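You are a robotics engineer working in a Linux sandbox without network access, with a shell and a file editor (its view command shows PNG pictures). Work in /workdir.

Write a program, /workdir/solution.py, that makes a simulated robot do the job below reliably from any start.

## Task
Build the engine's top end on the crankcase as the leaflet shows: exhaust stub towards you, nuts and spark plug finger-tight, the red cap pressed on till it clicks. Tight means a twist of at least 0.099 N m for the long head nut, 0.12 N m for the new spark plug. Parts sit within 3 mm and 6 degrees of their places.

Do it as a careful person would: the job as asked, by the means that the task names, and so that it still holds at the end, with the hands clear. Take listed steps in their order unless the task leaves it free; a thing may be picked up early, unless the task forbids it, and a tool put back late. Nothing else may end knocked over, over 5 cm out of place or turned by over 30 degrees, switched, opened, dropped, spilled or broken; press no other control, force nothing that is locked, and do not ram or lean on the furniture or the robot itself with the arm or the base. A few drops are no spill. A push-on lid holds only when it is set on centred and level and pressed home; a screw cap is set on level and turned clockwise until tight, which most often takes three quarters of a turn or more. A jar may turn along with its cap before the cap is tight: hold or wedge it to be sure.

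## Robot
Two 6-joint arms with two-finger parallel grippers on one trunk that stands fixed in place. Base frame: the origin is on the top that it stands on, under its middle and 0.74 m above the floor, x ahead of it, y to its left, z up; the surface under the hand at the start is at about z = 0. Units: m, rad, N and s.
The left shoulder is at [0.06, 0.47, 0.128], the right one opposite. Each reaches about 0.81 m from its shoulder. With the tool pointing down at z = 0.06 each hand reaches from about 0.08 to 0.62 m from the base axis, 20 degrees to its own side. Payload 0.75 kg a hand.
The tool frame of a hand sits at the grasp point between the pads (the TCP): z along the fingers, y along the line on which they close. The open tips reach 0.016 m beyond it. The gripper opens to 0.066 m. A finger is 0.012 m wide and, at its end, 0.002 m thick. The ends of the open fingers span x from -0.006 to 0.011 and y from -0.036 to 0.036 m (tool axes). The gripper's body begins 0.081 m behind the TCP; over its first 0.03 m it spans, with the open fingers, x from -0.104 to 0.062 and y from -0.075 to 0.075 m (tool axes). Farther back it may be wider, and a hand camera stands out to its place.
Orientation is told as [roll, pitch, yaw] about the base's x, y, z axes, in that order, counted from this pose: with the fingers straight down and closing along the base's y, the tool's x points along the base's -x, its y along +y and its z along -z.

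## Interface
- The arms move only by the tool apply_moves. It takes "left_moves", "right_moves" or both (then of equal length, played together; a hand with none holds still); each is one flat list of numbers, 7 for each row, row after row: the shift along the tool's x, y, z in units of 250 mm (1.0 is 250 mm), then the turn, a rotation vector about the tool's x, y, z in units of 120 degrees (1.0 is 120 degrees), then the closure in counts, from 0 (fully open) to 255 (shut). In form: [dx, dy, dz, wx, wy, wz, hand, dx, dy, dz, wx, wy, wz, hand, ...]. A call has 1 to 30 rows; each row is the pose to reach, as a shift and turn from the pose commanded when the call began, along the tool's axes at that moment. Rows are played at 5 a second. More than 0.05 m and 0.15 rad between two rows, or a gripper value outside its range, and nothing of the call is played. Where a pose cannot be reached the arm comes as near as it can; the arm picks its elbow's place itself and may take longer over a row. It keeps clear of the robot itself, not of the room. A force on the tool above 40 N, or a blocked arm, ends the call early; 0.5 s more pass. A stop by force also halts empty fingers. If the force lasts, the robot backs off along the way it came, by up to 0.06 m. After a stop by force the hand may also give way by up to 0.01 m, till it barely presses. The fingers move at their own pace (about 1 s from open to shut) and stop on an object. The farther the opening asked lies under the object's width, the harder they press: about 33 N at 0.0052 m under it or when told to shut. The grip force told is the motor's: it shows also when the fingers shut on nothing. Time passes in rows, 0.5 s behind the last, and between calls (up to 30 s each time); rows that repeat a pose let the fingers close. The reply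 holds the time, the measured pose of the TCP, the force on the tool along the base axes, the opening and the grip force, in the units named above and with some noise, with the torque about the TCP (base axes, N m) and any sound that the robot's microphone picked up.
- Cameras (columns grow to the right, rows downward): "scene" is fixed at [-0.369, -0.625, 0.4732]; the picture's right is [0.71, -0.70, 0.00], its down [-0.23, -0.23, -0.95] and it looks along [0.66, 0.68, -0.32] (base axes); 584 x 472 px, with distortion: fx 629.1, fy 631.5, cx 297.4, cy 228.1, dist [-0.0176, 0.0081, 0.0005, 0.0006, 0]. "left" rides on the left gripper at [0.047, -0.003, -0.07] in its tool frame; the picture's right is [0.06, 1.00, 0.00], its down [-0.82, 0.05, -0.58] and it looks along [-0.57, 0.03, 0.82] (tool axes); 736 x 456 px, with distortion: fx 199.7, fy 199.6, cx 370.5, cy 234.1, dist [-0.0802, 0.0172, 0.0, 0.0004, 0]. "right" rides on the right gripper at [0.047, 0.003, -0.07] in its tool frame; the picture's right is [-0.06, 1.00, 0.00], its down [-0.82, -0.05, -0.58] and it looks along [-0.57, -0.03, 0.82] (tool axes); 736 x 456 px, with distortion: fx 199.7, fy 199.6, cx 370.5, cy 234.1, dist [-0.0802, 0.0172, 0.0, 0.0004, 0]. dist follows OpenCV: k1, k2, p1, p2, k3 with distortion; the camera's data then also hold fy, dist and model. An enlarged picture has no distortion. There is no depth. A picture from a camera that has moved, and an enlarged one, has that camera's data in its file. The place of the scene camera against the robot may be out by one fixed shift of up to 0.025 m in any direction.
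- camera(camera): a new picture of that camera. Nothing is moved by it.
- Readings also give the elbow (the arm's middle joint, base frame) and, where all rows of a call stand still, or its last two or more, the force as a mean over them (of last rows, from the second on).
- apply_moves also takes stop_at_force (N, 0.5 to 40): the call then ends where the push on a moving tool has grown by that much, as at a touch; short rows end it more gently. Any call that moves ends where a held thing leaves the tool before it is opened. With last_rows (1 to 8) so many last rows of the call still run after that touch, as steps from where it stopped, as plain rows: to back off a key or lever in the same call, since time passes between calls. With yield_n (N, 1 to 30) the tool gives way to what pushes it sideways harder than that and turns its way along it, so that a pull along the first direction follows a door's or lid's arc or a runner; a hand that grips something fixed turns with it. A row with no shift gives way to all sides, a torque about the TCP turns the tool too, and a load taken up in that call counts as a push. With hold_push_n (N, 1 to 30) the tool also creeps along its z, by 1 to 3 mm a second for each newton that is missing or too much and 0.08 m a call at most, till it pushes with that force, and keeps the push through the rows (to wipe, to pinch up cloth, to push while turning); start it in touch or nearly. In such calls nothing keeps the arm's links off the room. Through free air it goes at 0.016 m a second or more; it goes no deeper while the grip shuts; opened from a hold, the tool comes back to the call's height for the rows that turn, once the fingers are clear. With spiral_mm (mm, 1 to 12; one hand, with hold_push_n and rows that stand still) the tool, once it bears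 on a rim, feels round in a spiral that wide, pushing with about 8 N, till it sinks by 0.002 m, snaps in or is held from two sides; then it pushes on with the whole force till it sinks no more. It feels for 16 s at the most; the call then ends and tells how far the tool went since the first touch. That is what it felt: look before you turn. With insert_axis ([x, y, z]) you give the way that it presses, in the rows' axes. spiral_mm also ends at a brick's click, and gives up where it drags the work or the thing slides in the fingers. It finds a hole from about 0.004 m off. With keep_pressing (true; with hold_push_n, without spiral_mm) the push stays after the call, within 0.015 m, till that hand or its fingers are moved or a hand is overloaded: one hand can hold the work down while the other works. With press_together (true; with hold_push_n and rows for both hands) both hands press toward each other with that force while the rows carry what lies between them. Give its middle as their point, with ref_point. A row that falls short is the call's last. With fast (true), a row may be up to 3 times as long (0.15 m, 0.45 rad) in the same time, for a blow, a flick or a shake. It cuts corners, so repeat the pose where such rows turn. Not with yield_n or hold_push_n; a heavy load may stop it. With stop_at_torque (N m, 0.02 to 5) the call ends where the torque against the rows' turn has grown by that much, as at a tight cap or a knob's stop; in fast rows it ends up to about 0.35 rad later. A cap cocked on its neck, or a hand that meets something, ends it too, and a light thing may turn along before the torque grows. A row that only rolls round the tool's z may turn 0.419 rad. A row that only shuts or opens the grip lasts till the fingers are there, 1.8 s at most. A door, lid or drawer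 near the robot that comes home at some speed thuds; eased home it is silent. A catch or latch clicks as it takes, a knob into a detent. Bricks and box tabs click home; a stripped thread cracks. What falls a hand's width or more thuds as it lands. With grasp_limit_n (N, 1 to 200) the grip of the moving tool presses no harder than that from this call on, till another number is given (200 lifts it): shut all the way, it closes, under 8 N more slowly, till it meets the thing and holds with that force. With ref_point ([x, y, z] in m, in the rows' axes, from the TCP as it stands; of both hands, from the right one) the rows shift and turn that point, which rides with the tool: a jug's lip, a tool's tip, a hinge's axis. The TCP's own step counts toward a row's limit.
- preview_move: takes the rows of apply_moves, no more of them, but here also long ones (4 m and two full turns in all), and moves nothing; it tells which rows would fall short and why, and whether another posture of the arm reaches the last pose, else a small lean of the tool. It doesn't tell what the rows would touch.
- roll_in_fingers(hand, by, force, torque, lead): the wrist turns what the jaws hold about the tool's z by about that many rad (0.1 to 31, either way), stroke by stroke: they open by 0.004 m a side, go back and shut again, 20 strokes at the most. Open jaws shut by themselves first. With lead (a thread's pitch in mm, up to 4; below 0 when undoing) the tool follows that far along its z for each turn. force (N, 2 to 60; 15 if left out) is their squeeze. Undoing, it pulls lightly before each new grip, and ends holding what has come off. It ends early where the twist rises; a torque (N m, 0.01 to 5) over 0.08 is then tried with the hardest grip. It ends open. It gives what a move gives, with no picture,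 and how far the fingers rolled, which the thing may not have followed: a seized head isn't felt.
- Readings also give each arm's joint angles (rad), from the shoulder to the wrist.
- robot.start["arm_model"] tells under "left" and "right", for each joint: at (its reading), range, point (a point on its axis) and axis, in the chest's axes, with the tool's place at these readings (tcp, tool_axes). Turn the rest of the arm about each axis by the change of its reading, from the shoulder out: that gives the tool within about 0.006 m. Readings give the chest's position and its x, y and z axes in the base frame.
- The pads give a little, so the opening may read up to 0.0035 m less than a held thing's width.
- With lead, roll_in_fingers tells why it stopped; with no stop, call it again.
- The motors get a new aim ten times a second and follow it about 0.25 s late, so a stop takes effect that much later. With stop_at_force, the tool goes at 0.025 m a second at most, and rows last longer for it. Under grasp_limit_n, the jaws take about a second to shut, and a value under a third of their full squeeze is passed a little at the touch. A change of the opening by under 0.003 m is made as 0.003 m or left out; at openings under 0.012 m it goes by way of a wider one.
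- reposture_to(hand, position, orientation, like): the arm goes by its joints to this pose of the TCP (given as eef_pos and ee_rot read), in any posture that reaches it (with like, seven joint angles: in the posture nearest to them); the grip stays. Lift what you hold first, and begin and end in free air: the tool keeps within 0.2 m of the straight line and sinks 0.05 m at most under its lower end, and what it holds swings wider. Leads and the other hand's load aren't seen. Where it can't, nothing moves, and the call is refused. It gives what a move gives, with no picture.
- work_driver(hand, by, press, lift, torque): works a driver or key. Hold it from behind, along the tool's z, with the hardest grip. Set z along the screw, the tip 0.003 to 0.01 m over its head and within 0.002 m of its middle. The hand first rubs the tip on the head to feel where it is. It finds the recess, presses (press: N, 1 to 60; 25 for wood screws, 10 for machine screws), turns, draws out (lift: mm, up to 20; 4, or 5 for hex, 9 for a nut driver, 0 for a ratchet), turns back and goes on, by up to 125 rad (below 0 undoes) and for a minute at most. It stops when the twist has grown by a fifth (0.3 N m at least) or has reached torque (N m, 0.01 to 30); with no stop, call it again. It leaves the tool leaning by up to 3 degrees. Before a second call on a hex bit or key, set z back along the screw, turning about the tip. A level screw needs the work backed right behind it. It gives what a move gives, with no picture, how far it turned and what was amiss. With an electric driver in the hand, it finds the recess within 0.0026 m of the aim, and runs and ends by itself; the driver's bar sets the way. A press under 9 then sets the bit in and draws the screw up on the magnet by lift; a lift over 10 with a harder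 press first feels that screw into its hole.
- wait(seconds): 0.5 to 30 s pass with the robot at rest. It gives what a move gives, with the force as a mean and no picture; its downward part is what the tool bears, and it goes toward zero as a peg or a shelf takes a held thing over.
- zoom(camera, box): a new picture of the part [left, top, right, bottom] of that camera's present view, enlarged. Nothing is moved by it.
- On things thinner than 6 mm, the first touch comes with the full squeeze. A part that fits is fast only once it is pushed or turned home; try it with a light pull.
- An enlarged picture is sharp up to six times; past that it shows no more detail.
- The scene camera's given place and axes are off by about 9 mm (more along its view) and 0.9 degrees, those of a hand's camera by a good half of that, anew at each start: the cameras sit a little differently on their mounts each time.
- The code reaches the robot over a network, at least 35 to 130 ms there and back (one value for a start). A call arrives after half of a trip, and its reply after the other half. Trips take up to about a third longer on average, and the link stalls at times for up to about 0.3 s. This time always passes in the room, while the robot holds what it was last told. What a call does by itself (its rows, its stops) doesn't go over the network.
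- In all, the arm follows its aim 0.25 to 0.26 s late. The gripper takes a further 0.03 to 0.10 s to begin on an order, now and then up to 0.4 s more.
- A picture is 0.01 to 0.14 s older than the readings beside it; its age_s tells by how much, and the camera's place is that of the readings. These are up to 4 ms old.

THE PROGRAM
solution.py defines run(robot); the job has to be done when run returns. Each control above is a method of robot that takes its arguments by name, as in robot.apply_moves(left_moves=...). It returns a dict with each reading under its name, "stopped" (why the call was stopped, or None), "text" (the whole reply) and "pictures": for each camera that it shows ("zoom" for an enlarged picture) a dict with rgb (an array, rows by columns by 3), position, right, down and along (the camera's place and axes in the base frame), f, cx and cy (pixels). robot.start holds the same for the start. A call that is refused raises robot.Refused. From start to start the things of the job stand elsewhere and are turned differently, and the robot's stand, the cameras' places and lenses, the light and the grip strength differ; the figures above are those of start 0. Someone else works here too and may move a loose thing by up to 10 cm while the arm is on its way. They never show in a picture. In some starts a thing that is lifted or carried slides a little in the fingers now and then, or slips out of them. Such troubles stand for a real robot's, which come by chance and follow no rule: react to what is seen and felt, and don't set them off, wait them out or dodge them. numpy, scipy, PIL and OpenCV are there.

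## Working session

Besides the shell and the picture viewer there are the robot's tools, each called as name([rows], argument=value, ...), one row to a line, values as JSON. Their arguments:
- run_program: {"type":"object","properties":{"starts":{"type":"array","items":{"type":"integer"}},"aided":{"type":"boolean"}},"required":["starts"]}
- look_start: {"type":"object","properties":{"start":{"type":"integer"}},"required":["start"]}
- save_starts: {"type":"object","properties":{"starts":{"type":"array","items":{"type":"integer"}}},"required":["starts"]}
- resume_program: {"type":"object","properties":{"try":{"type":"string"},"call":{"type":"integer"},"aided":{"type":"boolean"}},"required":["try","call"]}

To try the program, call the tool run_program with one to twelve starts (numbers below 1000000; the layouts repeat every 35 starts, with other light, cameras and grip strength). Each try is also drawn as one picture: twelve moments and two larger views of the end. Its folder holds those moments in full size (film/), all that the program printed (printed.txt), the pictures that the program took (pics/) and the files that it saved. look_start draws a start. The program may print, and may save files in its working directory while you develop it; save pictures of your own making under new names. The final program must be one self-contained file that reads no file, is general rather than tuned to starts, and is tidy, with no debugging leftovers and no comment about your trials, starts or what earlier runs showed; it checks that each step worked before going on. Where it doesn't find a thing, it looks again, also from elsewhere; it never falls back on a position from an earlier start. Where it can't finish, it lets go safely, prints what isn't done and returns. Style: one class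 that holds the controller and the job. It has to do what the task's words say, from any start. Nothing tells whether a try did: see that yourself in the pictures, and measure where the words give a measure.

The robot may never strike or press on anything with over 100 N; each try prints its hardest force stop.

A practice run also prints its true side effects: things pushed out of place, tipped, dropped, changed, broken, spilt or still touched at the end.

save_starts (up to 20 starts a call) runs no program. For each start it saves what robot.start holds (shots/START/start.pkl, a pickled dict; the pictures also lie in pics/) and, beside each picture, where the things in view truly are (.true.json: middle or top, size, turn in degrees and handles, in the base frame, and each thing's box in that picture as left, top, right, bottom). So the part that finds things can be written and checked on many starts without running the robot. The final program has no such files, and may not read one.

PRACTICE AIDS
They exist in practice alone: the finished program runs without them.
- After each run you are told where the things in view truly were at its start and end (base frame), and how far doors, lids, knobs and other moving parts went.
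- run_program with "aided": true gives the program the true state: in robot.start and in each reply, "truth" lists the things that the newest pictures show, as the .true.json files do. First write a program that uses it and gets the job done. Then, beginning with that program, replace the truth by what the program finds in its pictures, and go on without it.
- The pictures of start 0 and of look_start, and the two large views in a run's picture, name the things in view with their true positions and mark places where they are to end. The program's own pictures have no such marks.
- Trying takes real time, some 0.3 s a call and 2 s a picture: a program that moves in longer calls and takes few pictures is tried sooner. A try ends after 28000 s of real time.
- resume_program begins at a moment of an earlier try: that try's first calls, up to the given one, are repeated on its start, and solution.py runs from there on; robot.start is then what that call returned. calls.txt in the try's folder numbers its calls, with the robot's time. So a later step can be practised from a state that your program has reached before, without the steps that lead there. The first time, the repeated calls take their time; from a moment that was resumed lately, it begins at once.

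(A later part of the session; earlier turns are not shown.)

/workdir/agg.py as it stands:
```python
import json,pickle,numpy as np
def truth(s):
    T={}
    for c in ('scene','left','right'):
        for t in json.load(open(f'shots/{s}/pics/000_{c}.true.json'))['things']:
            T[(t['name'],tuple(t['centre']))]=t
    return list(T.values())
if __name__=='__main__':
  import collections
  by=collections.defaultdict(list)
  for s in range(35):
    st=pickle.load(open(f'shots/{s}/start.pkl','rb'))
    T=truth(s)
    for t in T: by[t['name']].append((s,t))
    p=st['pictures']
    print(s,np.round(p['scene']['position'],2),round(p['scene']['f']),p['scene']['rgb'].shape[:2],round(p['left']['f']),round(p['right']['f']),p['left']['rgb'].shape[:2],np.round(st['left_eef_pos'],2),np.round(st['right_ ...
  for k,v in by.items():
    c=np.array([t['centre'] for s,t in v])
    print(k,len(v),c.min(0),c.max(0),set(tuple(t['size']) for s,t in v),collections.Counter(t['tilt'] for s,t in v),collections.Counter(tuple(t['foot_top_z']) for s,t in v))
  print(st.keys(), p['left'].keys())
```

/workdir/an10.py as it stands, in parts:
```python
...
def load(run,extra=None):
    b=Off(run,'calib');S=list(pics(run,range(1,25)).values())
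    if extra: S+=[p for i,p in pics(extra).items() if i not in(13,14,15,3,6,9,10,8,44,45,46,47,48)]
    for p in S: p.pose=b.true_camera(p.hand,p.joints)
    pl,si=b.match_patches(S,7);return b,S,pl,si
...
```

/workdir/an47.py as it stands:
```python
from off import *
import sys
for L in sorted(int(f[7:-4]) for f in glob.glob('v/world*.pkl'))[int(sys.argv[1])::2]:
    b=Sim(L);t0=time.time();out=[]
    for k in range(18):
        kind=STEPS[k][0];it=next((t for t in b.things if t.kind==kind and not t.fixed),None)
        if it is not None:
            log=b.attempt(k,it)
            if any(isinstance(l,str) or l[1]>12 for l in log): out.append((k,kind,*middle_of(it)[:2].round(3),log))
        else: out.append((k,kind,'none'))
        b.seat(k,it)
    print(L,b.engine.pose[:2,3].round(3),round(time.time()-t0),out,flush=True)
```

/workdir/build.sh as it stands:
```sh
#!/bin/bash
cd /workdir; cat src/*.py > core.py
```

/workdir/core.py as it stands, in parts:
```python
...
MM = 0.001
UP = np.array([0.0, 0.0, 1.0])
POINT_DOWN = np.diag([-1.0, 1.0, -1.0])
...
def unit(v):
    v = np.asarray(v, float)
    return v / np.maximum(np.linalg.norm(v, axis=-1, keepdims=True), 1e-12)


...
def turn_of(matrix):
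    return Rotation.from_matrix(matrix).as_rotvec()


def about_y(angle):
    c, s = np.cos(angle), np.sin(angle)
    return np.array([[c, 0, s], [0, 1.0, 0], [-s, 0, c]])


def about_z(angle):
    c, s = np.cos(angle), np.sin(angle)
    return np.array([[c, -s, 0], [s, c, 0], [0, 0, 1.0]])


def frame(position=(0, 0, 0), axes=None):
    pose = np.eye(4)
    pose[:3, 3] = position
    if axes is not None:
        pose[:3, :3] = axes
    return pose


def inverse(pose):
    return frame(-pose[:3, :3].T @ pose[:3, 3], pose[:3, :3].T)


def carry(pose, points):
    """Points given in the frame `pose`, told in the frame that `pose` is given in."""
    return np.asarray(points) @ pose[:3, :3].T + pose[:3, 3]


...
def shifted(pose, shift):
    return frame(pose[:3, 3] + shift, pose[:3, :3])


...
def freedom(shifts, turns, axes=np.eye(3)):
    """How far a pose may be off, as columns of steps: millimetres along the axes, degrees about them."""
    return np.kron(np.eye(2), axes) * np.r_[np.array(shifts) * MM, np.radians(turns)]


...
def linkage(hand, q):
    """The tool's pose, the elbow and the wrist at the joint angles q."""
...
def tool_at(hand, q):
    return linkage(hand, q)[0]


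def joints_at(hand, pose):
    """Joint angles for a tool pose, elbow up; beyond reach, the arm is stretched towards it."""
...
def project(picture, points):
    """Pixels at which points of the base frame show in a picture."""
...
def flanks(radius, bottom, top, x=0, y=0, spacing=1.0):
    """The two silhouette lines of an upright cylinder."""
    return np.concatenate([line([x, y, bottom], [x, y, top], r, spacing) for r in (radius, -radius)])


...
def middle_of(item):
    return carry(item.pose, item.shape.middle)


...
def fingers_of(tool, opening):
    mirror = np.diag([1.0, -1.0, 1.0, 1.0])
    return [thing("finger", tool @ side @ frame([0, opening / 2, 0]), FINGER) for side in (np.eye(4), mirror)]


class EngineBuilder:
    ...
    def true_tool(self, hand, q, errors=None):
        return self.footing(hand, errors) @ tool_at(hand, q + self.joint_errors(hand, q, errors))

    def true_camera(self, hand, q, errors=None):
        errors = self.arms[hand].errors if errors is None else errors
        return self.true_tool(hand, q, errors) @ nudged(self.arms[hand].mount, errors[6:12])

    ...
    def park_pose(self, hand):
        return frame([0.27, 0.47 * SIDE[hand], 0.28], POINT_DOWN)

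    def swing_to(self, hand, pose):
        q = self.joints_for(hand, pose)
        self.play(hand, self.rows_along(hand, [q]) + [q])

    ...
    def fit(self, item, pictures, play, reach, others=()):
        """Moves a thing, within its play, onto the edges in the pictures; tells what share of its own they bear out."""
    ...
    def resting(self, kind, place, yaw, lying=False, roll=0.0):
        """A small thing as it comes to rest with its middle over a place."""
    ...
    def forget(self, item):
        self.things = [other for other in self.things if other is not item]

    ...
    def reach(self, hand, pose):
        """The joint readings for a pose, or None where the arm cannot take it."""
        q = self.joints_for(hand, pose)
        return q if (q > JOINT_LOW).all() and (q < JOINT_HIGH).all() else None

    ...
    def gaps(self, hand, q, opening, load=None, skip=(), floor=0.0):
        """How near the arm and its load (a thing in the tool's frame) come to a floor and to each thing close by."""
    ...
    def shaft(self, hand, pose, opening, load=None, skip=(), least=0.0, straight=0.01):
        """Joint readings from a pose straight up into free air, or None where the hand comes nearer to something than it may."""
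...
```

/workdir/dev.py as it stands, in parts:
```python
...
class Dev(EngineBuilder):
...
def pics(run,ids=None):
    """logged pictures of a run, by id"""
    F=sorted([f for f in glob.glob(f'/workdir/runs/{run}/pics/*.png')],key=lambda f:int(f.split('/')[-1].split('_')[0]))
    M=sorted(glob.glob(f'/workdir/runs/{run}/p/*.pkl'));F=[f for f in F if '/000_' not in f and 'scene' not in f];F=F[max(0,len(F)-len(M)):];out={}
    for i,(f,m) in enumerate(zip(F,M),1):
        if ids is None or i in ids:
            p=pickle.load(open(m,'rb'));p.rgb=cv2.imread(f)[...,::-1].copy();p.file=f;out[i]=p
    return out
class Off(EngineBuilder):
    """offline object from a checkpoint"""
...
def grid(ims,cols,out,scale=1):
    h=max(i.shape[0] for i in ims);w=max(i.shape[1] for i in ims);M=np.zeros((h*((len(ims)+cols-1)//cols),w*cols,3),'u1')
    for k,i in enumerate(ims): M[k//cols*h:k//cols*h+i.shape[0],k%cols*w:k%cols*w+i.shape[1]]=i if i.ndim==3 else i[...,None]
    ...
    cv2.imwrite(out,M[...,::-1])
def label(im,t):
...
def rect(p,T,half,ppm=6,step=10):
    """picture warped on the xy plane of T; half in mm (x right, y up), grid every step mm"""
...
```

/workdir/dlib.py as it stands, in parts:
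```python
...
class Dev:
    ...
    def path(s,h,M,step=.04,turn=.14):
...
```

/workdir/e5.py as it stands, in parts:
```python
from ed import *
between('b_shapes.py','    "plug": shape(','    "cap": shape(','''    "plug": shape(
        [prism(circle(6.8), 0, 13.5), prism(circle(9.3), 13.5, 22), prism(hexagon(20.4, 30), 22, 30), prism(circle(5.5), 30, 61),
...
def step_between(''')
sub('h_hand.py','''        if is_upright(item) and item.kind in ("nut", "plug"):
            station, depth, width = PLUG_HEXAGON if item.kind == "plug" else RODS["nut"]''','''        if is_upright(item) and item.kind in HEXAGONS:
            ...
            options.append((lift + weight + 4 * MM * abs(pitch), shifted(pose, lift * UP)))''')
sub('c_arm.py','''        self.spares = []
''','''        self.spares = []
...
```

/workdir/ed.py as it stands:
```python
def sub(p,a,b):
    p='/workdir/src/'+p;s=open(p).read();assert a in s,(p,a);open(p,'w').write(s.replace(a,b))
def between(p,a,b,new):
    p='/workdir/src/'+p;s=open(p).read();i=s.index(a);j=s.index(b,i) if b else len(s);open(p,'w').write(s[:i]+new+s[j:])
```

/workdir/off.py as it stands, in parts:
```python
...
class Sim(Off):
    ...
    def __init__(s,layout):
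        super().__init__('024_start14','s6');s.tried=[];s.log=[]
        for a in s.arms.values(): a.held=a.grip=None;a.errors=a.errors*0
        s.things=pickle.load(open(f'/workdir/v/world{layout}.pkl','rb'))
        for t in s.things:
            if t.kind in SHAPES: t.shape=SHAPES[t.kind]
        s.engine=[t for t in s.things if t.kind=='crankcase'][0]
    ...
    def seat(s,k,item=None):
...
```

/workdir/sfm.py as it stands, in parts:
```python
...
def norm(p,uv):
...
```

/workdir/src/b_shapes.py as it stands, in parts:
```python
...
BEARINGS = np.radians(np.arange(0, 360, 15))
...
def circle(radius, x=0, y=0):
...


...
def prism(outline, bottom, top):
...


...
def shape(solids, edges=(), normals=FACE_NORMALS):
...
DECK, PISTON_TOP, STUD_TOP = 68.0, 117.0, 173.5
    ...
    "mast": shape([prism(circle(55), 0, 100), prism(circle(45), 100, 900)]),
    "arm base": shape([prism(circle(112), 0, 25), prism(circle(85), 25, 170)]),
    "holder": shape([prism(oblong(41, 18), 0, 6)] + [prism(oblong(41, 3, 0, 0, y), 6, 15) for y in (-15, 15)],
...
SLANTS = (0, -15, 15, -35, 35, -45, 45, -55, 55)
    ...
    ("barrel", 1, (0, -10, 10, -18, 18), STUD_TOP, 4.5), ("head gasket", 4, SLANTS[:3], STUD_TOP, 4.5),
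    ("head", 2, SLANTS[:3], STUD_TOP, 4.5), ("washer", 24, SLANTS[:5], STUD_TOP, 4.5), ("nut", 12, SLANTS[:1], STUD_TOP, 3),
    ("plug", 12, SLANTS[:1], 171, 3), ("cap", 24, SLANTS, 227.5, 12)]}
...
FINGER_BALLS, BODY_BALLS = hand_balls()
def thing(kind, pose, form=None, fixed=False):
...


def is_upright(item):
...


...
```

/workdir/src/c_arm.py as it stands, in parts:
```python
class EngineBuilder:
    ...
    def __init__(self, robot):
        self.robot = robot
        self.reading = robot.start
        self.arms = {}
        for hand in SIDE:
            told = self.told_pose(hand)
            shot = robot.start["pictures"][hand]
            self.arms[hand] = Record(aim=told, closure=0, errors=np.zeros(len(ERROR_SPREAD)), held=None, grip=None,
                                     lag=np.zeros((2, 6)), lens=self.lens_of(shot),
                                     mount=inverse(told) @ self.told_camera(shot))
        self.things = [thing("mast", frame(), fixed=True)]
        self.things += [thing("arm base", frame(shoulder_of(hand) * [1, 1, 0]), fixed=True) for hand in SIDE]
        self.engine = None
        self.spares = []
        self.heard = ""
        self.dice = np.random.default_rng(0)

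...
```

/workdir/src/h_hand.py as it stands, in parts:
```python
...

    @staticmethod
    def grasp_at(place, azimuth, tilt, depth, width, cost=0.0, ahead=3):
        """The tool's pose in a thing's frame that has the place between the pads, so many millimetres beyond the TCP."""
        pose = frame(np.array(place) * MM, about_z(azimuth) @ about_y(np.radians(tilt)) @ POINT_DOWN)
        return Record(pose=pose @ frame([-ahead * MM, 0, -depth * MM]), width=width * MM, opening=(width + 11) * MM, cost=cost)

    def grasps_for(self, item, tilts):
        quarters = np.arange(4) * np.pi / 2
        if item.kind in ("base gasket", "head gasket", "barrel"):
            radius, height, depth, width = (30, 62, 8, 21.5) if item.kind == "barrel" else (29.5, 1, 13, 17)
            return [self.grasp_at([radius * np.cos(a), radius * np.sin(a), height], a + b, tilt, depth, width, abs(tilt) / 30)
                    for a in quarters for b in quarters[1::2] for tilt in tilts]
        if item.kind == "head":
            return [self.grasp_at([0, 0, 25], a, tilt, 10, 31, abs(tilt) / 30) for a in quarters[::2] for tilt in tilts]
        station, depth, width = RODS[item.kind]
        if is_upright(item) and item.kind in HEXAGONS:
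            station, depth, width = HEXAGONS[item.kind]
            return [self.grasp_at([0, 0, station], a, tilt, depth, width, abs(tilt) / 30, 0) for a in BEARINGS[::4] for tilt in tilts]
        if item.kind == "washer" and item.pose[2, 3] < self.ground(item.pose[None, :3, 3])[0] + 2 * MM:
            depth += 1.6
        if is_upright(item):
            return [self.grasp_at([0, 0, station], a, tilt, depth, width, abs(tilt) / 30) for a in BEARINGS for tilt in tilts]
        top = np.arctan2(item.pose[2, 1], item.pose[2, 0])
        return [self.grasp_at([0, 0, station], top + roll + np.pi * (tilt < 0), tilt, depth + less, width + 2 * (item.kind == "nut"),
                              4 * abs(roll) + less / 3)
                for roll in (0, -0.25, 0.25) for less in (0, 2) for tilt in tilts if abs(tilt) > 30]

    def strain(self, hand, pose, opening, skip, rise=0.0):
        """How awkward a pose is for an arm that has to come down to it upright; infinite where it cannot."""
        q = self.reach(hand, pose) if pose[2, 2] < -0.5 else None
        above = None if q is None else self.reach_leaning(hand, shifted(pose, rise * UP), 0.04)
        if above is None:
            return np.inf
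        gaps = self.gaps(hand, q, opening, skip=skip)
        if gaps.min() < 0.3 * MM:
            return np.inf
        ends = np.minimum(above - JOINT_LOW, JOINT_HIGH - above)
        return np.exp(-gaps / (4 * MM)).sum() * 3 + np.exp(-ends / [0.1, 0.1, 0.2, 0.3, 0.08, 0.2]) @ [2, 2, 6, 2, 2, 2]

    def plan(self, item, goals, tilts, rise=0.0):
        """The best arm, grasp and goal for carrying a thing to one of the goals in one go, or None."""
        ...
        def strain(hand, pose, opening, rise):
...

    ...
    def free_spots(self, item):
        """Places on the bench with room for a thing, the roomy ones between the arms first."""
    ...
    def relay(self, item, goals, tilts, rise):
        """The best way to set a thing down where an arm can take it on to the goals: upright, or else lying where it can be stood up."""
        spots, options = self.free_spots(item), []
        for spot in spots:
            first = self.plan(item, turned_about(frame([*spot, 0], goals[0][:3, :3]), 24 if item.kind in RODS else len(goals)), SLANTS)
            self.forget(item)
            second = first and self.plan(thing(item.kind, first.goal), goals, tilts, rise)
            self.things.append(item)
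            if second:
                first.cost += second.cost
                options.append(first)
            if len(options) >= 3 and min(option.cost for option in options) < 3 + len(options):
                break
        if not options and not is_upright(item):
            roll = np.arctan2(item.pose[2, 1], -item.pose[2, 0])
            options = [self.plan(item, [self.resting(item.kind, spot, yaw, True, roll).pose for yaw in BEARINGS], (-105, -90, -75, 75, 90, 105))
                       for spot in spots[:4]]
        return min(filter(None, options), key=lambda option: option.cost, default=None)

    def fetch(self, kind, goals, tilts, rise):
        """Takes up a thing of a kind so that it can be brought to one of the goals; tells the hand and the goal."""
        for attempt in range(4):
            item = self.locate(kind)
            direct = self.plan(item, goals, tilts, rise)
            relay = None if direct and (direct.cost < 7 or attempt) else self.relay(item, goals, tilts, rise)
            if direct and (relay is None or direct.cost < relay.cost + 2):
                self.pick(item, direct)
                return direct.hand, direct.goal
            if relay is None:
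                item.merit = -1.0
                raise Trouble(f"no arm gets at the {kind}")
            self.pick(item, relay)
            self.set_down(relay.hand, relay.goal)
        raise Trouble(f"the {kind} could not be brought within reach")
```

```bash
cd /workdir; cat > e6.py <<'E'
from ed import *
# grasps
between('h_hand.py','    @staticmethod\n    def grasp_at','    def grasps_for','''    @staticmethod
    def grasp_at(place, azimuth, tilt, depth, width, cost=0.0, ahead=3, spin=0.0):
        """The tool's pose in a thing's frame that has the place between the pads, so many millimetres beyond the TCP."""
        pose = frame(np.array(place) * MM, about_z(azimuth) @ about_y(np.radians(tilt)) @ POINT_DOWN @ about_z(spin))
        return Record(pose=pose @ frame([-ahead * MM, 0, -depth * MM]), width=width * MM, opening=(width + 11) * MM, cost=cost)

''')
between('h_hand.py','        top = np.arctan2(item.pose[2, 1]','    def strain','''        top = np.arctan2(item.pose[2, 1], item.pose[2, 0])
        grasps = [self.grasp_at([0, 0, station], top + roll + np.pi * (tilt < 0), tilt, depth + less, width + 2 * (item.kind == "nut"),
                                4 * abs(roll) + less / 3)
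                  for roll in (0, -0.25, 0.25) for less in (0, 2) for tilt in tilts if abs(tilt) > 30]
        if 90 in tilts and item.kind != "plug":
            length = 2 * item.shape.middle[2] / MM
            grasps += [self.grasp_at([0, 0, length / 2], top + roll, 90, depth + less, length, 1 + abs(roll) + less / 3, spin=spin)
                       for roll in (0, -0.25, 0.25, -0.5, 0.5, -0.75, 0.75) for less in (0, 2) for spin in quarters[1::2]]
        return grasps

''')
sub('h_hand.py','''        return np.exp(-gaps / (4 * MM)).sum() * 3 + np.exp(-ends / [0.1, 0.1, 0.2, 0.3, 0.08, 0.2]) @ [2, 2, 6, 2, 2, 2]
''','''        failures = sum(other == hand and np.abs(q - joints).max() < 0.3 for other, joints in self.failed)
        return np.exp(-gaps / (4 * MM)).sum() * 3 + np.exp(-ends / [0.1, 0.1, 0.2, 0.3, 0.08, 0.2]) @ [2, 2, 6, 2, 2, 2] + 4 * failures

    def handiness(self, item, tilts):
        """The least strain with which an arm gets hold of a thing."""
        return min(grasp.cost + self.strain(hand, item.pose @ grasp.pose, grasp.opening, [item])
                   for hand in SIDE for grasp in self.grasps_for(item, tilts))
''')
between('h_hand.py','        if not options and not is_upright(item):','    def fetch','''        return min(options, key=lambda option: option.cost, default=None)

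    def shift_lying(self, item):
        """The best way to lay a lying thing down where and how it is easy to stand up."""
        options, roll = [], np.arctan2(item.pose[2, 1], -item.pose[2, 0])
        for spot in self.free_spots(item)[:5]:
            self.forget(item)
            laid = [self.resting(item.kind, spot, yaw, True, roll) for yaw in BEARINGS[::2]]
            goals = [other.pose for other in laid if min(self.handiness(other, [tilt]) for tilt in (-45, 45)) < 2.5]
            self.things.append(item)
            options.append(goals and self.plan(item, goals, [sign * tilt for sign in (1, -1) for tilt in (35, 55, 75, 90, 105, 125, 145)]))
        return min(filter(None, options), key=lambda option: option.cost, default=None)

''')
sub('h_hand.py','''                return direct.hand, direct.goal
            if relay is None:
''','''                return direct.hand, direct.goal
            if not is_upright(item) and (relay is None or relay.cost > 11 and not attempt):
                shift = self.shift_lying(item)
                relay = shift if shift and (relay is None or shift.cost + 7 < relay.cost) else relay
            if relay is None:
''')
sub('c_arm.py','''        self.spares = []
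''','''        self.spares = []
        self.trying, self.failed = [], []
''')
sub('b_shapes.py','("nut", 12, SLANTS[:1], STUD_TOP, 3)','("nut", 12, (0, -12, 12), STUD_TOP, 3)')
E
python e6.py; ./build.sh; sed -i 's/s.tried=\[\];s.log=\[\]/s.failed=[];s.log=[]/' off.py
cat > an52.py <<'E'
from off import *
b=Sim(0);q=np.array([1.94,-.04,2.6,-.55,1.09,-.47]);T,e,w=linkage('right',q);print(T[:3,3],e,w,T[:3,0])
P=carry(T,BODY_BALLS[:,:3]);r=np.linalg.norm(P[:,:2]-[.06,-.47],axis=1)-BODY_BALLS[:,3];i=np.argsort(r)[:4];print(np.c_[P[i],r[i],BODY_BALLS[i]])
E
python an52.py; grep -h "robot's body" runs/027*/log.txt | cut -c1-400 | head -3
(python an47.py 0 > v/o0.txt 2>&1 &); timeout 560 python an47.py 1 > v/o1.txt 2>&1; cat v/o0.txt v/o1.txt | sed 's/np.float64//g' | cut -c1-400
```

```text
1 [0.297 0.071] 20 [(15, 'nut', 0.575, -0.104, ['FAIL no arm gets at the nut'])]
3 [0.298 0.024] 27 [(7, 'head', 0.159, -0.021, ['FAIL no arm gets at the head']), (13, 'nut', 0.435, 0.048, ['FAIL no arm gets at the nut'])]
5 [ 0.299 -0.032] 29 []
7 [0.237 0.022] 25 [(12, 'nut', 0.135, -0.005, ['FAIL no arm gets at the nut']), (14, 'nut', 0.311, -0.271, ['FAIL no arm gets at the nut']), (15, 'nut', 0.176, 0.135, ['FAIL no arm gets at the nut'])]
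9 [ 0.293 -0.026] 28 [(13, 'nut', 0.249, 0.142, ['FAIL no arm gets at the nut']), (15, 'nut', 0.223, -0.007, ['FAIL no arm gets at the nut'])]
11 [ 0.293 -0.03 ] 19 []
13 [ 0.294 -0.032] 20 [(12, 'nut', 0.452, -0.037, ['FAIL no arm gets at the nut']), (15, 'nut', 0.155, -0.069, ['FAIL no arm gets at the nut'])]
15 [ 0.292 -0.033] 22 [(13, 'nut', 0.195, -0.089, ['FAIL no arm gets at the nut'])]
17 [ 0.298 -0.027] 28 [(15, 'nut', 0.216, 0.074, ['FAIL no arm gets at the nut'])]
22 [0.247 0.016] 19 [(13, 'nut', 0.157, 0.046, ['FAIL no arm gets at the nut']), (15, 'nut', 0.07, 0.047, ['FAIL no arm gets at the nut'])]
26 [0.295 0.172] 30 [(1, 'dowel', 0.341, -0.481, ['FAIL no arm gets at the dowel'])]
33 [0.251 0.021] 23 [(14, 'nut', 0.033, -0.206, ['FAIL no arm gets at the nut']), (15, 'nut', 0.134, 0.045, ['FAIL no arm gets at the nut'])]
2 [ 0.308 -0.03 ] 25 [(13, 'nut', 0.152, -0.056, ['FAIL no arm gets at the nut']), (14, 'nut', 0.16, 0.023, ['FAIL no arm gets at the nut'])]
4 [0.296 0.073] 20 [(12, 'nut', 0.119, 0.037, ['FAIL no arm gets at the nut']), (15, 'nut', 0.434, 0.133, ['FAIL no arm gets at the nut'])]
6 [ 0.297 -0.025] 26 [(13, 'nut', 0.449, 0.031, ['FAIL no arm gets at the nut']), (15, 'nut', 0.36, 0.048, ['FAIL no arm gets at the nut'])]
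8 [0.25  0.022] 24 [(5, 'dowel', 0.401, -0.248, ['FAIL no arm gets at the dowel']), (13, 'nut', 0.401, -0.026, ['FAIL no arm gets at the nut']), (15, 'nut', 0.348, 0.039, ['FAIL no arm gets at the nut']), (16, 'plug', 0.184, -0.009, ['FAIL no arm gets at the plug'])]
10 [0.292 0.019] 21 [(12, 'nut', 0.428, -0.1, ['FAIL no arm gets at the nut']), (13, 'nut', 0.418, 0.049, ['FAIL no arm gets at the nut']), (14, 'nut', 0.361, 0.02, ['FAIL no arm gets at the nut'])]
12 [ 0.247 -0.03 ] 52 [(13, 'nut', 0.437, 0.012, ['FAIL no arm gets at the nut'])]
14 [0.246 0.022] 23 [(5, 'dowel', 0.181, 0.087, ['FAIL no arm gets at the dowel']), (12, 'nut', 0.148, 0.055, ['FAIL no arm gets at the nut']), (17, 'cap', 0.118, -0.01, ['FAIL no arm gets at the cap'])]
16 [0.299 0.068] 27 [(13, 'nut', 0.191, 0.007, ['FAIL no arm gets at the nut']), (14, 'nut', 0.418, 0.06, ['FAIL no arm gets at the nut'])]
18 [0.295 0.069] 27 [(13, 'nut', 0.484, -0.086, ['FAIL no arm gets at the nut']), (14, 'nut', 0.146, 0.03, ['FAIL no arm gets at the nut'])]
23 [0.293 0.068] 29 [(14, 'nut', 0.595, -0.149, ['FAIL no arm gets at the nut'])]
29 [0.294 0.075] 19 [(12, 'nut', 0.443, 0.051, ['FAIL no arm gets at the nut']), (15, 'nut', 0.197, 0.003, ['FAIL no arm gets at the nut'])]Traceback (most recent call last):
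  File "/workdir/an52.py", line 2, in <module>
    b=Sim(0);q=np.array([1.94,-.04,2.6,-.55,1.09,-.47]);T,e,w=linkage('right',q);print(T[:3,3],e,w,T[:3,0])
  File "/workdir/off.py", line 9, in __init__
    s.things=pickle.load(open(f'/workdir/v/world{layout}.pkl','rb'))
                         ~~~~^^^^^^^^^^^^^^^^^^^^^^^^^^^^^^^^^^^^^^
FileNotFoundError: [Errno 2] No such file or directory: '/workdir/v/world0.pkl'
```

```bash
cd /workdir; sed -i 's/Sim(0)/Sim(1)/' an52.py; python an52.py; cat > an53.py <<'E'
from off import *
b=Sim(3)
for k in range(12): b.seat(k)
it=min((t for t in b.things if t.kind=='nut'),key=lambda t:np.linalg.norm(middle_of(t)[:2]-[.435,.048]));print(it.pose)
roll=np.arctan2(it.pose[2, 1], -it.pose[2, 0]);b.forget(it)
for spot in b.free_spots(it)[:3]:
    laid=[b.resting('nut',spot,y,True,roll) for y in BEARINGS[::2]]
    print(spot,np.round([min(b.handiness(o,[t]) for t in (-45,45)) for o in laid],1))
E
python an53.py
```

```text
[ 0.0969 -0.3085  0.0191] [ 0.0427 -0.4253  0.4302] [-0.0168 -0.2716  0.1795] [ 0.7524 -0.2774  0.5975]
[[ 0.0323 -0.3614  0.0928  0.0951  0.01    0.07   -0.086   0.017 ]
 [ 0.0172 -0.3559  0.0808  0.1049 -0.01    0.07   -0.086   0.017 ]
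 [ 0.0369 -0.3482  0.093   0.107   0.01    0.056  -0.086   0.017 ]
 [ 0.0219 -0.3427  0.0811  0.1159 -0.01    0.056  -0.086   0.017 ]]
[[-0.8895 -0.012   0.4567  0.4295]
 [ 0.4568  0.      0.8896  0.0372]
 [-0.0107  0.9999  0.0055  0.0064]
 [ 0.      0.      0.      1.    ]]
[0.14 0.  ] [inf inf inf 5.4 inf inf inf inf inf 5.4 4.  inf]
[ 0.12 -0.06] [inf inf inf inf inf inf inf inf 3.9 5.4 3.5 3.4]
[0.12 0.06] [inf inf 3.5 5.4 3.9 inf inf inf inf inf inf inf]
```

```bash
cd /workdir; grep -h -B3 -A3 "body" runs/027*/log.txt | cut -c1-300 | head -24; grep -h "body" runs/02*/calls_full.txt | cut -c1-300 | head -5; ls runs/027_start14/*.png runs/027_start14/film | head -20
```

```text
664 apply_moves {} 898.1 ["right hand out of reach, approached as far as the arm can: row 2 (row 2: the arm would meet the robot's body; short by 0.007 m and 0.0 rad)"]
969 apply_moves {} 1405.6 ["right hand out of reach, approached as far as the arm can: row 2 (row 2: the arm would meet the robot's body; short by 0.006 m and 0.0 rad)"]
985 apply_moves {} 1427.5 ["right hand out of reach, approached as far as the arm can: row 1 (row 1: the arm would meet the robot's body; short by 0.005 m and 0.0 rad)"]
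1001 apply_moves {} 1450.0 ["right hand out of reach, approached as far as the arm can: row 1 (row 1: the arm would meet the robot's body; short by 0.006 m and 0.017 rad)"]
1016 apply_moves {} 1473.1 ["right hand out of reach, approached as far as the arm can: row 2 (row 2: the arm would meet the robot's body; short by 0.008 m and 0.0 rad)"]
runs/027_start14/film.png

runs/027_start14/film:
00_0s.png
01_48s.png
02_84s.png
03_179s.png
04_254s.png
05_397s.png
06_551s.png
07_802s.png
08_940s.png
09_1168s.png
10_1368s.png
11_1532s.png
```

View /workdir/runs/027_start14/film/07_802s.png

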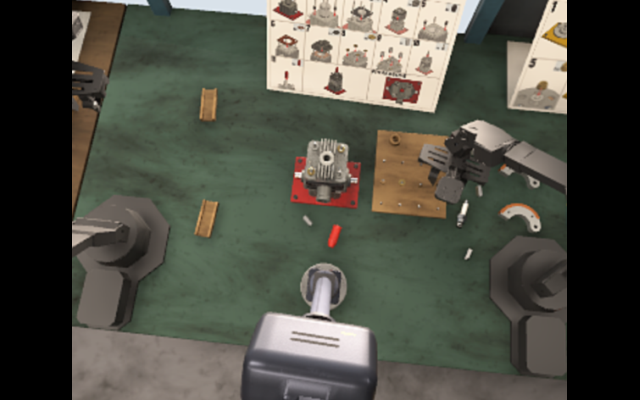

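```bash
cd /workdir; cat > solution.py <<'E'
import sys; sys.path.insert(0,'/workdir')
from dev import *
def run(robot):
    b=Dev(robot);rng=np.random.default_rng(1);out=[]
    for hand in SIDE: b.swing_to(hand,b.park_pose(hand))
    hand='right'
    for centre,n in (((.15,-.32),160),((.14,-.05),160)):
        b.swing_to(hand,frame([.2,centre[1],.22],about_z(-1.0)@POINT_DOWN));k=0
        while k<n:
            p=np.r_[centre+rng.uniform(-.17,.17,2),.02];T=frame(p,about_z(rng.uniform(-3.14,3.14))@about_y(np.radians(rng.choice([0,0,15,-15,35,-35,45,-45])))@POINT_DOWN)
            q=b.reach(hand,T)
            if q is None or p[0]<.01: continue
            keep=b.things;g=b.gaps(hand,q,.03)
            if len(g)<2 or not -.005<g[1:].min()<.05: continue
            q1=b.reach(hand,shifted(T,.14*UP))
            if q1 is None: continue
            q0=joints_at(hand,b.arms[hand].aim)
            poses=[tool_at(hand,q0+(q1-q0)*s) for s in np.linspace(0,1,5)[1:]]+[T];rows=[]
            for P in poses:
                st=inverse(b.arms[hand].aim)@P;rows+=[*st[:3,3]/.25,*turn_of(st[:3,:3])/np.radians(120),128]
            try: t=robot.preview_move(right_moves=[float(v) for v in rows])['text']
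            except robot.Refused as e: t='REFUSED '+str(e)
            out.append((q,t));k+=1
    pickle.dump(out,open('prev.pkl','wb'))
E
```

```text
(no output)
```

run_program(starts=[0])

```text
start 0: the program ran to its end; ended at 39 s after 324 calls; force stops 0; side effects: none; picture: runs/029_start0/film.png
truly, at the start (base frame, m): grey base gasket middle [0.278, 0.267, 0.016], turned -87.0 degrees; copper head gasket middle [0.417, 0.292, 0.016], turned -96.0 degrees; black cylinder barrel middle [0.407, 0.161, 0.035], turned -60.0 degrees; finned cylinder head middle [0.221, 0.113, 0.015], turned 30.0 degrees; hollow dowel middle [0.28, -0.286, 0.016], turned -11.0 degrees; thick washer middle [0.308, -0.162, 0.021], turned -90.0 degrees; hollow dowel middle [0.507, -0.248, 0.007], turned -25.0 degrees; thick washer middle [0.308, -0.206, 0.021], turned -90.0 degrees; hollow dowel middle [0.149, -0.197, 0.007], turned 147.0 degrees; thick washer middle [0.308, -0.25, 0.021], turned -90.0 degrees; thick washer middle [0.308, -0.294, 0.021], turned -90.0 degrees; long head nut middle [0.196, -0.006, 0.007], turned 144.0 degrees; long head nut middle [0.416, -0.022, 0.007], turned -150.0 degrees; long head nut middle [0.418, -0.271, 0.016], turned -54.0 degrees; long head nut middle [0.494, -0.027, 0.007], turned 122.0 degrees; new spark plug middle [0.171, -0.117, 0.01], turned 60.0 degrees
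truly, at the end (base frame, m): grey base gasket middle [0.278, 0.267, 0.016], turned -87.0 degrees; copper head gasket middle [0.417, 0.292, 0.016], turned -96.0 degrees; black cylinder barrel middle [0.407, 0.161, 0.035], turned -60.0 degrees; finned cylinder head middle [0.221, 0.113, 0.015], turned 30.0 degrees; hollow dowel middle [0.28, -0.286, 0.016], turned -11.0 degrees; thick washer middle [0.308, -0.162, 0.021], turned -90.0 degrees; thick washer middle [0.308, -0.206, 0.021], turned -90.0 degrees; hollow dowel middle [0.149, -0.197, 0.007], turned 147.0 degrees; thick washer middle [0.308, -0.25, 0.021], turned -90.0 degrees; hollow dowel middle [0.365, 0.035, 0.007], turned -58.0 degrees; thick washer middle [0.308, -0.294, 0.021], turned -90.0 degrees; long head nut middle [0.196, -0.006, 0.007], turned 144.0 degrees; long head nut middle [0.416, -0.022, 0.007], turned -150.0 degrees; long head nut middle [0.418, -0.271, 0.016], turned -54.0 degrees; long head nut middle [0.494, -0.027, 0.007], turned 122.0 degrees; new spark plug middle [0.171, -0.117, 0.01], turned 60.0 degrees
```

```bash
cd /workdir; cat > an54.py <<'E'
from off import *
import collections,re
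O=pickle.load(open('runs/029_start0/prev.pkl','rb'));b=Sim(1);T=b.things
print(collections.Counter(re.sub(r'[-\d.]+','#',t)[:110] for q,t in O).most_common(5))
for name,things,part in (('base',T[1:3],O[:160]),('mast',T[:1],O[160:])):
    b.things=things;R=[]
    for q,t in part:
        g=b.gaps('right',q,.033,floor=-1)[1:];P,e,w=linkage('right',q)
        R.append((g.min() if len(g) else .05,'body' in t,*P[:3,3],*w,q[2],q[4]))
    R=np.array(sorted(R));print(name,''.join('X' if r[1] else '.' for r in R),R[::40,0]);print(R[R[:,1]>0][-10:].round(3))
E
python an54.py
```

```text
[('every row is in reach', 179), ('right hand would fall short: row #, # (row #: joint # at its end (# is at the shoulder); short by # m and # ra', 75), ('right hand would fall short: row #, #, # (row #: joint # at its end (# is at the shoulder); short by # m and #', 49), ("right hand would fall short: row # (row #: the arm would meet the robot's body; short by # m and # rad; no cle", 11), ("right hand would fall short: row # (row #: the arm would meet the robot's body; short by # m and # rad; anothe", 3)]
base .X..XXXX..XX...XX..X.............X.X....X....................................................................................................................... [-0.0039  0.0116  0.0297  0.0427]
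[[-0.001  1.     0.09  -0.306  0.02   0.09  -0.306  0.22   2.7    0.794]
 [-0.     1.     0.163 -0.378  0.02   0.129 -0.241  0.161  2.518  1.261]
 [ 0.002  1.     0.104 -0.338  0.02   0.027 -0.253  0.184  2.572  1.159]
 [ 0.002  1.     0.135 -0.291  0.02   0.196 -0.388  0.184  2.775  0.827]
 [ 0.005  1.     0.014 -0.328  0.02   0.047 -0.288  0.213  2.662  0.95 ]
 [ 0.005  1.     0.116 -0.336  0.02   0.116 -0.336  0.22   2.765  0.819]
 [ 0.005  1.     0.191 -0.405  0.02   0.283 -0.473  0.184  2.559  1.156]
 [ 0.009  1.     0.198 -0.36   0.02   0.236 -0.396  0.213  2.634  0.88 ]
 [ 0.01   1.     0.209 -0.469  0.02   0.283 -0.589  0.161  2.47   1.278]
 [ 0.012  1.     0.054 -0.286  0.02  -0.085 -0.313  0.161  2.609  1.109]]
mast ...............................................................................................................................................................X [-0.005   0.0118  0.0255  0.0394]
[[ 0.156  1.     0.071 -0.214  0.02   0.101 -0.325  0.184  2.804  0.3  ]]
```

```bash
cd /workdir; cat >> an54.py <<'E'
print(collections.Counter(re.findall(r'short: (row [\d, ]+)\(row \d: joint (\d)',t)[0] for q,t in O if 'its end' in t))
Q=np.array([q for q,t in O if 'its end' in t]);print(Q.min(0),Q.max(0));print(Q[:8]);Q=np.array([q for q,t in O if 'every' in t]);print(Q.min(0),Q.max(0))
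print([t for q,t in O if 'its end' in t][:2])
E
python an54.py | tail -14 | cut -c1-700
```

```text
mast ...............................................................................................................................................................X [-0.005   0.0118  0.0255  0.0394]
[[ 0.156  1.     0.071 -0.214  0.02   0.101 -0.325  0.184  2.804  0.3  ]]
Counter({('row 4, 5 ', '6'): 75, ('row 3, 4, 5 ', '6'): 49})
[ 0.007  -0.3527  0.9438 -2.012   0.263  -2.9683] [ 2.5308  0.8525  2.8191  1.1695  1.6464 -0.198 ]
[[ 1.5349 -0.0138  2.6847 -1.9983  0.4741 -0.6232]
 [ 1.3978 -0.2644  2.8168 -1.4575  0.263  -1.2962]
 [ 2.1167  0.165   2.407  -0.2609  1.3295 -0.198 ]
 [ 1.7022 -0.252   2.6475 -0.3324  0.8558 -1.0272]
 [ 1.5263  0.3638  2.058   0.2427  1.4776 -2.9157]
 [ 2.0724  0.2538  2.2549 -0.7975  1.1489 -0.6417]
 [ 1.8085 -0.0889  2.785  -1.1462  0.888  -0.5887]
 [ 1.9136  0.355   2.074  -0.6614  1.2871 -0.6039]]
[-0.525  -0.3907  0.9548 -2.5391  0.2216 -2.8826] [2.3057 0.8498 2.8271 2.7651 1.7601 2.964 ]
['right hand would fall short: row 3, 4, 5 (row 3: joint 6 at its end (1 is at the shoulder); short by 0.015 m and 1.396 rad; another posture of the arm reaches the last pose)', 'right hand would fall short: row 3, 4, 5 (row 3: joint 6 at its end (1 is at the shoulder); short by 0.009 m and 1.344 rad; no clear posture reaches the last pose from here; it does with the tool turned by [-0.122, -0.175, -0.157] rad about the base axes)']
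```

```bash
cd /workdir; cat > e6.py <<'E'
from ed import *
sub('b_shapes.py','shape([prism(circle(112), 0, 25), prism(circle(85), 25, 170)])','shape([prism(circle(120), 0, 30), prism(circle(100), 30, 170)])')
between('h_hand.py','        for spot in self.free_spots(item)[:5]:','    def fetch','''        for spot in self.free_spots(item):
            self.forget(item)
            laid = [self.resting(item.kind, spot, yaw, True, roll) for yaw in BEARINGS[::2]]
            goals = [other.pose for other in laid if self.handiness(other, (-45, 45)) < 4.5]
            self.things.append(item)
            options.append(goals and self.plan(item, goals, [sign * tilt for sign in (1, -1) for tilt in (35, 55, 75, 90, 105, 125, 145)]))
            if sum(map(bool, options)) == 3:
                break
        return min(filter(None, options), key=lambda option: option.cost, default=None)

''')
E
python e6.py; ./build.sh; sed -i 's/l\[1\]>12/l[1]>14/' an47.py
(python an47.py 0 > v/o0.txt 2>&1 &); timeout 560 python an47.py 1 > v/o1.txt 2>&1; sleep 20; cat v/o0.txt v/o1.txt | sed 's/np.float64//g; s/no arm gets at the//g' | cut -c1-300
```

```text
1 [0.297 0.071] 20 []
3 [0.298 0.024] 26 [(7, 'head', 0.159, -0.021, ['FAIL  head'])]
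5 [ 0.299 -0.032] 30 []
7 [0.237 0.022] 42 [(12, 'nut', 0.135, -0.005, ['FAIL  nut'])]
9 [ 0.293 -0.026] 38 [(15, 'nut', 0.223, -0.007, ['FAIL  nut'])]
11 [ 0.293 -0.03 ] 19 []
13 [ 0.294 -0.032] 31 [(14, 'nut', 0.136, -0.363, ['FAIL  nut'])]
15 [ 0.292 -0.033] 31 [(14, 'nut', -0.059, 0.414, ['FAIL  nut'])]
17 [ 0.298 -0.027] 29 []
22 [0.247 0.016] 35 [(13, 'nut', 0.157, 0.046, ['FAIL  nut'])]
26 [0.295 0.172] 28 [(1, 'dowel', 0.341, -0.481, ['FAIL  dowel'])]
33 [0.251 0.021] 43 [(15, 'nut', 0.134, 0.045, ['FAIL  nut'])]
2 [ 0.308 -0.03 ] 29 []
4 [0.296 0.073] 24 []
6 [ 0.297 -0.025] 32 []
8 [0.25  0.022] 33 [(5, 'dowel', 0.401, -0.248, ['FAIL  dowel']), (16, 'plug', 0.184, -0.009, ['FAIL  plug'])]
10 [0.292 0.019] 33 [(14, 'nut', 0.361, 0.02, ['FAIL  nut'])]
12 [ 0.247 -0.03 ] 48 []
14 [0.246 0.022] 44 [(5, 'dowel', 0.181, 0.087, ['FAIL  dowel']), (12, 'nut', 0.148, 0.055, ['FAIL  nut']), (17, 'cap', 0.118, -0.01, ['FAIL  cap'])]
16 [0.299 0.068] 35 []
18 [0.295 0.069] 36 []
23 [0.293 0.068] 30 []
29 [0.294 0.075] 28 []
```

```bash
cd /workdir; cat > an55.py <<'E'
from off import *
import collections
cases=[(3,7,'head',.159,-.021),(7,12,'nut',.135,-.005),(9,15,'nut',.223,-.007),(13,14,'nut',.136,-.363),(22,13,'nut',.157,.046),(26,1,'dowel',.341,-.481),(33,15,'nut',.134,.045),(8,5,'dowel',.401,-.248),(8,16,'plug',.184,-.009),(10,14,'nut',.361,.02),(14,5,'dowel',.181,.087),(14,12,'nut',.148,.055),(14,17,'cap',.118,-.01)]
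ALL=[0,15,-15]+[s*t for s in(1,-1) for t in (35,55,75,90,105,125,145)]
for L,k,kind,x,y in cases:
  for upto in (k,0):
    b=Sim(L);it=min((t for t in b.things if t.kind==kind),key=lambda t:np.linalg.norm(middle_of(t)[:2]-[x,y]))
    for j in range(upto): b.seat(j,next((t for t in b.things if t.kind==STEPS[j][0] and not t.fixed and t is not it),None))
    R=[]
    for h in SIDE:
        for g in b.grasps_for(it,ALL if kind!='head' else SLANTS):
            T=it.pose@g.pose;q=b.reach(h,T) if T[2,2]<-.5 else None
            if q is None: continue
            keep=b.things;G=[]
            for o in keep:
                if o is it: continue
                b.things=[o];gg=b.gaps(h,q,g.opening);G.append((gg[1] if len(gg)>1 else 1,o.kind))
            b.things=keep;G.append((gg[0],'floor'));G.sort();R.append((round(G[0][0]*1e3,1),G[0][1],round(G[1][0]*1e3,1),G[1][1],G[0][0]>.0003 and bool(b.shaft(h,T,g.opening,skip=[it]))))
    R.sort(reverse=True);print(L,kind,upto,round(it.merit,2),it.pose[:3,2].round(2),len(R),sum(r[0]>.3 for r in R),sum(r[4] for r in R),R[:2])
E
python an55.py
```

```text
3 head 7 0.0 [0. 0. 1.] 36 2 0 [(10.5, 'barrel', 10.5, 'head gasket', False), (10.5, 'barrel', 10.5, 'head gasket', False)]
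3 head 0 0.0 [0. 0. 1.] 36 4 2 [(13.6, 'crankcase', 17.4, 'floor', True), (13.6, 'crankcase', 17.4, 'floor', True)]
7 nut 12 1.09 [-0.46  0.89 -0.  ] 179 0 0 [(-7.4, 'cap', -7.4, 'crankcase', False), (-7.8, 'cap', -6.2, 'crankcase', False)]
7 nut 0 1.09 [-0.46  0.89 -0.  ] 179 0 0 [(-1.3, 'mast', 0.1, 'crankcase', False), (-1.3, 'mast', 0.1, 'crankcase', False)]
9 nut 15 0.79 [-0.31  0.95 -0.01] 166 0 0 [(-0.1, 'crankcase', 1.4, 'floor', False), (-0.7, 'crankcase', -0.2, 'floor', False)]
9 nut 0 0.79 [-0.31  0.95 -0.01] 166 4 2 [(1.4, 'floor', 3.3, 'mast', False), (1.4, 'floor', 3.3, 'mast', False)]
13 nut 14 0.87 [-0.99  0.16  0.  ] 92 0 0 [(-2.9, 'arm base', 0.7, 'floor', False), (-4.3, 'arm base', -1.0, 'floor', False)]
13 nut 0 0.87 [-0.99  0.16  0.  ] 92 0 0 [(-2.9, 'arm base', 0.7, 'floor', False), (-4.3, 'arm base', -1.0, 'floor', False)]
22 nut 13 0.86 [-0.98  0.22  0.  ] 204 0 0 [(-0.6, 'crankcase', 0.0, 'barrel', False), (-1.8, 'floor', 10.3, 'mast', False)]
22 nut 0 0.86 [-0.98  0.22  0.  ] 204 4 0 [(2.5, 'floor', 4.2, 'mast', False), (2.5, 'floor', 4.2, 'mast', False)]
26 dowel 1 0.78 [1.   0.04 0.  ] 96 0 0 [(-2.9, 'floor', -2.5, 'foreign', False), (-3.0, 'foreign', -2.3, 'floor', False)]
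26 dowel 0 0.78 [1.   0.04 0.  ] 96 0 0 [(-2.9, 'floor', -2.5, 'foreign', False), (-3.0, 'foreign', -2.3, 'floor', False)]
33 nut 15 0.93 [0.75 0.66 0.01] 196 4 0 [(0.9, 'barrel', 1.3, 'floor', False), (0.9, 'barrel', 1.3, 'floor', False)]
33 nut 0 0.93 [0.75 0.66 0.01] 196 12 8 [(2.3, 'floor', 11.1, 'crankcase', True), (2.3, 'floor', 11.1, 'crankcase', True)]
8 dowel 5 0.64 [0. 0. 1.] 150 0 0 [(-2.5, 'nut', -2.5, 'board', False), (-2.5, 'nut', -2.5, 'board', False)]
8 dowel 0 0.64 [0. 0. 1.] 150 0 0 [(-2.5, 'nut', -2.5, 'board', False), (-2.5, 'nut', -2.5, 'board', False)]
8 plug 16 0.89 [ 0.79 -0.6   0.1 ] 128 0 0 [(-4.2, 'barrel', -0.5, 'crankcase', False), (-4.7, 'barrel', -2.0, 'crankcase', False)]
8 plug 0 0.89 [ 0.79 -0.6   0.1 ] 128 0 0 [(-0.5, 'crankcase', 7.5, 'floor', False), (-1.1, 'crankcase', 6.9, 'floor', False)]
10 nut 14 0.88 [0.28 0.96 0.  ] 138 0 0 [(-2.0, 'floor', -0.4, 'crankcase', False), (-2.6, 'floor', -0.7, 'crankcase', False)]
10 nut 0 0.88 [0.28 0.96 0.  ] 138 2 2 [(1.4, 'crankcase', 2.0, 'floor', True), (1.4, 'crankcase', 2.0, 'floor', True)]
14 dowel 5 0.56 [ 1.    0.03 -0.  ] 180 1 0 [(1.0, 'floor', 2.8, 'crankcase', False), (-0.6, 'floor', 1.7, 'crankcase', False)]
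14 dowel 0 0.56 [ 1.    0.03 -0.  ] 180 5 2 [(1.3, 'crankcase', 2.4, 'floor', True), (1.3, 'crankcase', 2.4, 'floor', False)]
14 nut 12 0.89 [0.68 0.73 0.  ] 192 1 0 [(0.9, 'mast', 1.3, 'head', False), (-0.4, 'mast', 0.0, 'floor', False)]
14 nut 0 0.89 [0.68 0.73 0.  ] 192 13 7 [(3.0, 'floor', 9.7, 'crankcase', True), (3.0, 'floor', 9.7, 'crankcase', True)]
14 cap 17 1.04 [-0.97  0.22 -0.  ] 204 2 0 [(1.1, 'floor', 1.5, 'mast', False), (1.1, 'floor', 1.5, 'mast', False)]
14 cap 0 1.04 [-0.97  0.22 -0.  ] 204 8 2 [(1.4, 'mast', 4.2, 'crankcase', False), (1.4, 'mast', 4.2, 'crankcase', False)]
```

```bash
cd /workdir
cat > an56.py <<'E'
from dev import *
run='028_start42';b=Off(run,'ready');P=pics(run,range(1,31));ims=[]
c=[]
for i,p in P.items():
    p.pose=b.true_camera(p.hand,p.joints);uv=project(p,np.array([[0,0,.0],[0,0,.15]]))
    if (uv>10).all() and (uv<p.size-10).all() and (np.array([0,0,.1])-p.pose[:3,3])@p.pose[:3,2]>.05: c.append(i)
print(c)
for i in c[:4]:
    p=P[i];im=cv2.resize(p.rgb,None,fx=2,fy=2,interpolation=cv2.INTER_CUBIC)
    for r,z,col in ((55,0,(255,0,255)),(45,50,(255,255,0)),(45,100,(0,255,255)),(45,150,(255,0,0)),(45,200,(0,255,0))):
        for u in project(p,np.c_[circle(r),np.full(len(circle(r)),z)]*MM)[::3]: cv2.circle(im,tuple(((u+.5)*2).astype(int)),1,col,-1)
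    u=(project(p,np.array([0,0,.08]))*2).astype(int);x=np.clip(u[0]-230,0,1472-460);y=np.clip(u[1]-230,0,912-460);ims.append(label(im[y:y+460,x:x+460],i))
grid(ims,2,'v/a.png')
E
python an56.py
```

```text
[4, 8, 9, 10, 11, 19, 23, 24, 25, 26, 29]
```

View /workdir/v/a.png

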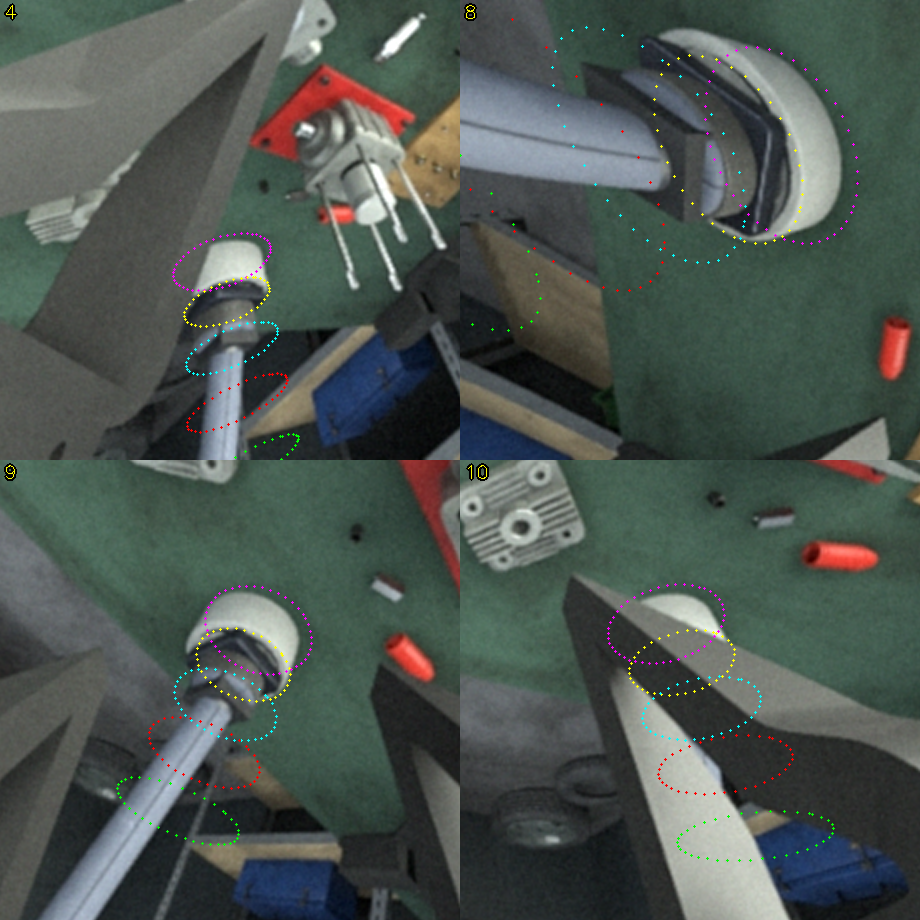

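```bash
cd /workdir; cat > an57.py <<'E'
from dev import *
for run in ('028_start42','028_start44'):
    b=Off(run,'ready');P=pics(run,[4,8,9,19,23,24,25]);V=[]
    for p in P.values(): p.pose=b.true_camera(p.hand,p.joints);p.fingers=fingers_of(b.true_tool(p.hand,p.joints),.066)
    for name,radii,z0,z1 in (('pole',range(12,26,2),120,280),('foot',range(42,56,2),5,35)):
        out=[]
        for r in radii:
            it=thing('m',frame(),shape([prism(circle(r),z0,z1)],[flanks(r,z0,z1,spacing=2)]));s=b.fit(it,list(P.values()),freedom([5,5,0],[0,0,0]),.008);out.append((r,round(s,2),*(it.pose[:2,3]*1e3).round()))
        print(name,sorted(out,key=lambda o:-o[1])[:3])
ims=[]
for i in (8,23):
    p=P[i];eye=p.pose[:3,3];d=unit(eye*[1,1,0]);T=frame([0,0,.11],np.c_[np.cross(UP,d),UP,d]);ims.append(rect(p,T,(70,130),3,20))
grid(ims,2,'v/a.png')
E
python an57.py
```

```text
pole [(20, 0.34, -7.0, 4.0), (22, 0.32, -6.0, 1.0), (18, 0.3, -4.0, 3.0)]
foot [(50, 0.94, -8.0, 1.0), (46, 0.89, -2.0, 1.0), (42, 0.87, 4.0, 1.0)]
pole [(22, 0.29, 1.0, 1.0), (20, 0.25, 4.0, 1.0), (24, 0.25, -1.0, 1.0)]
foot [(50, 0.89, -1.0, 1.0), (44, 0.81, 8.0, 1.0), (46, 0.8, 5.0, 1.0)]
```

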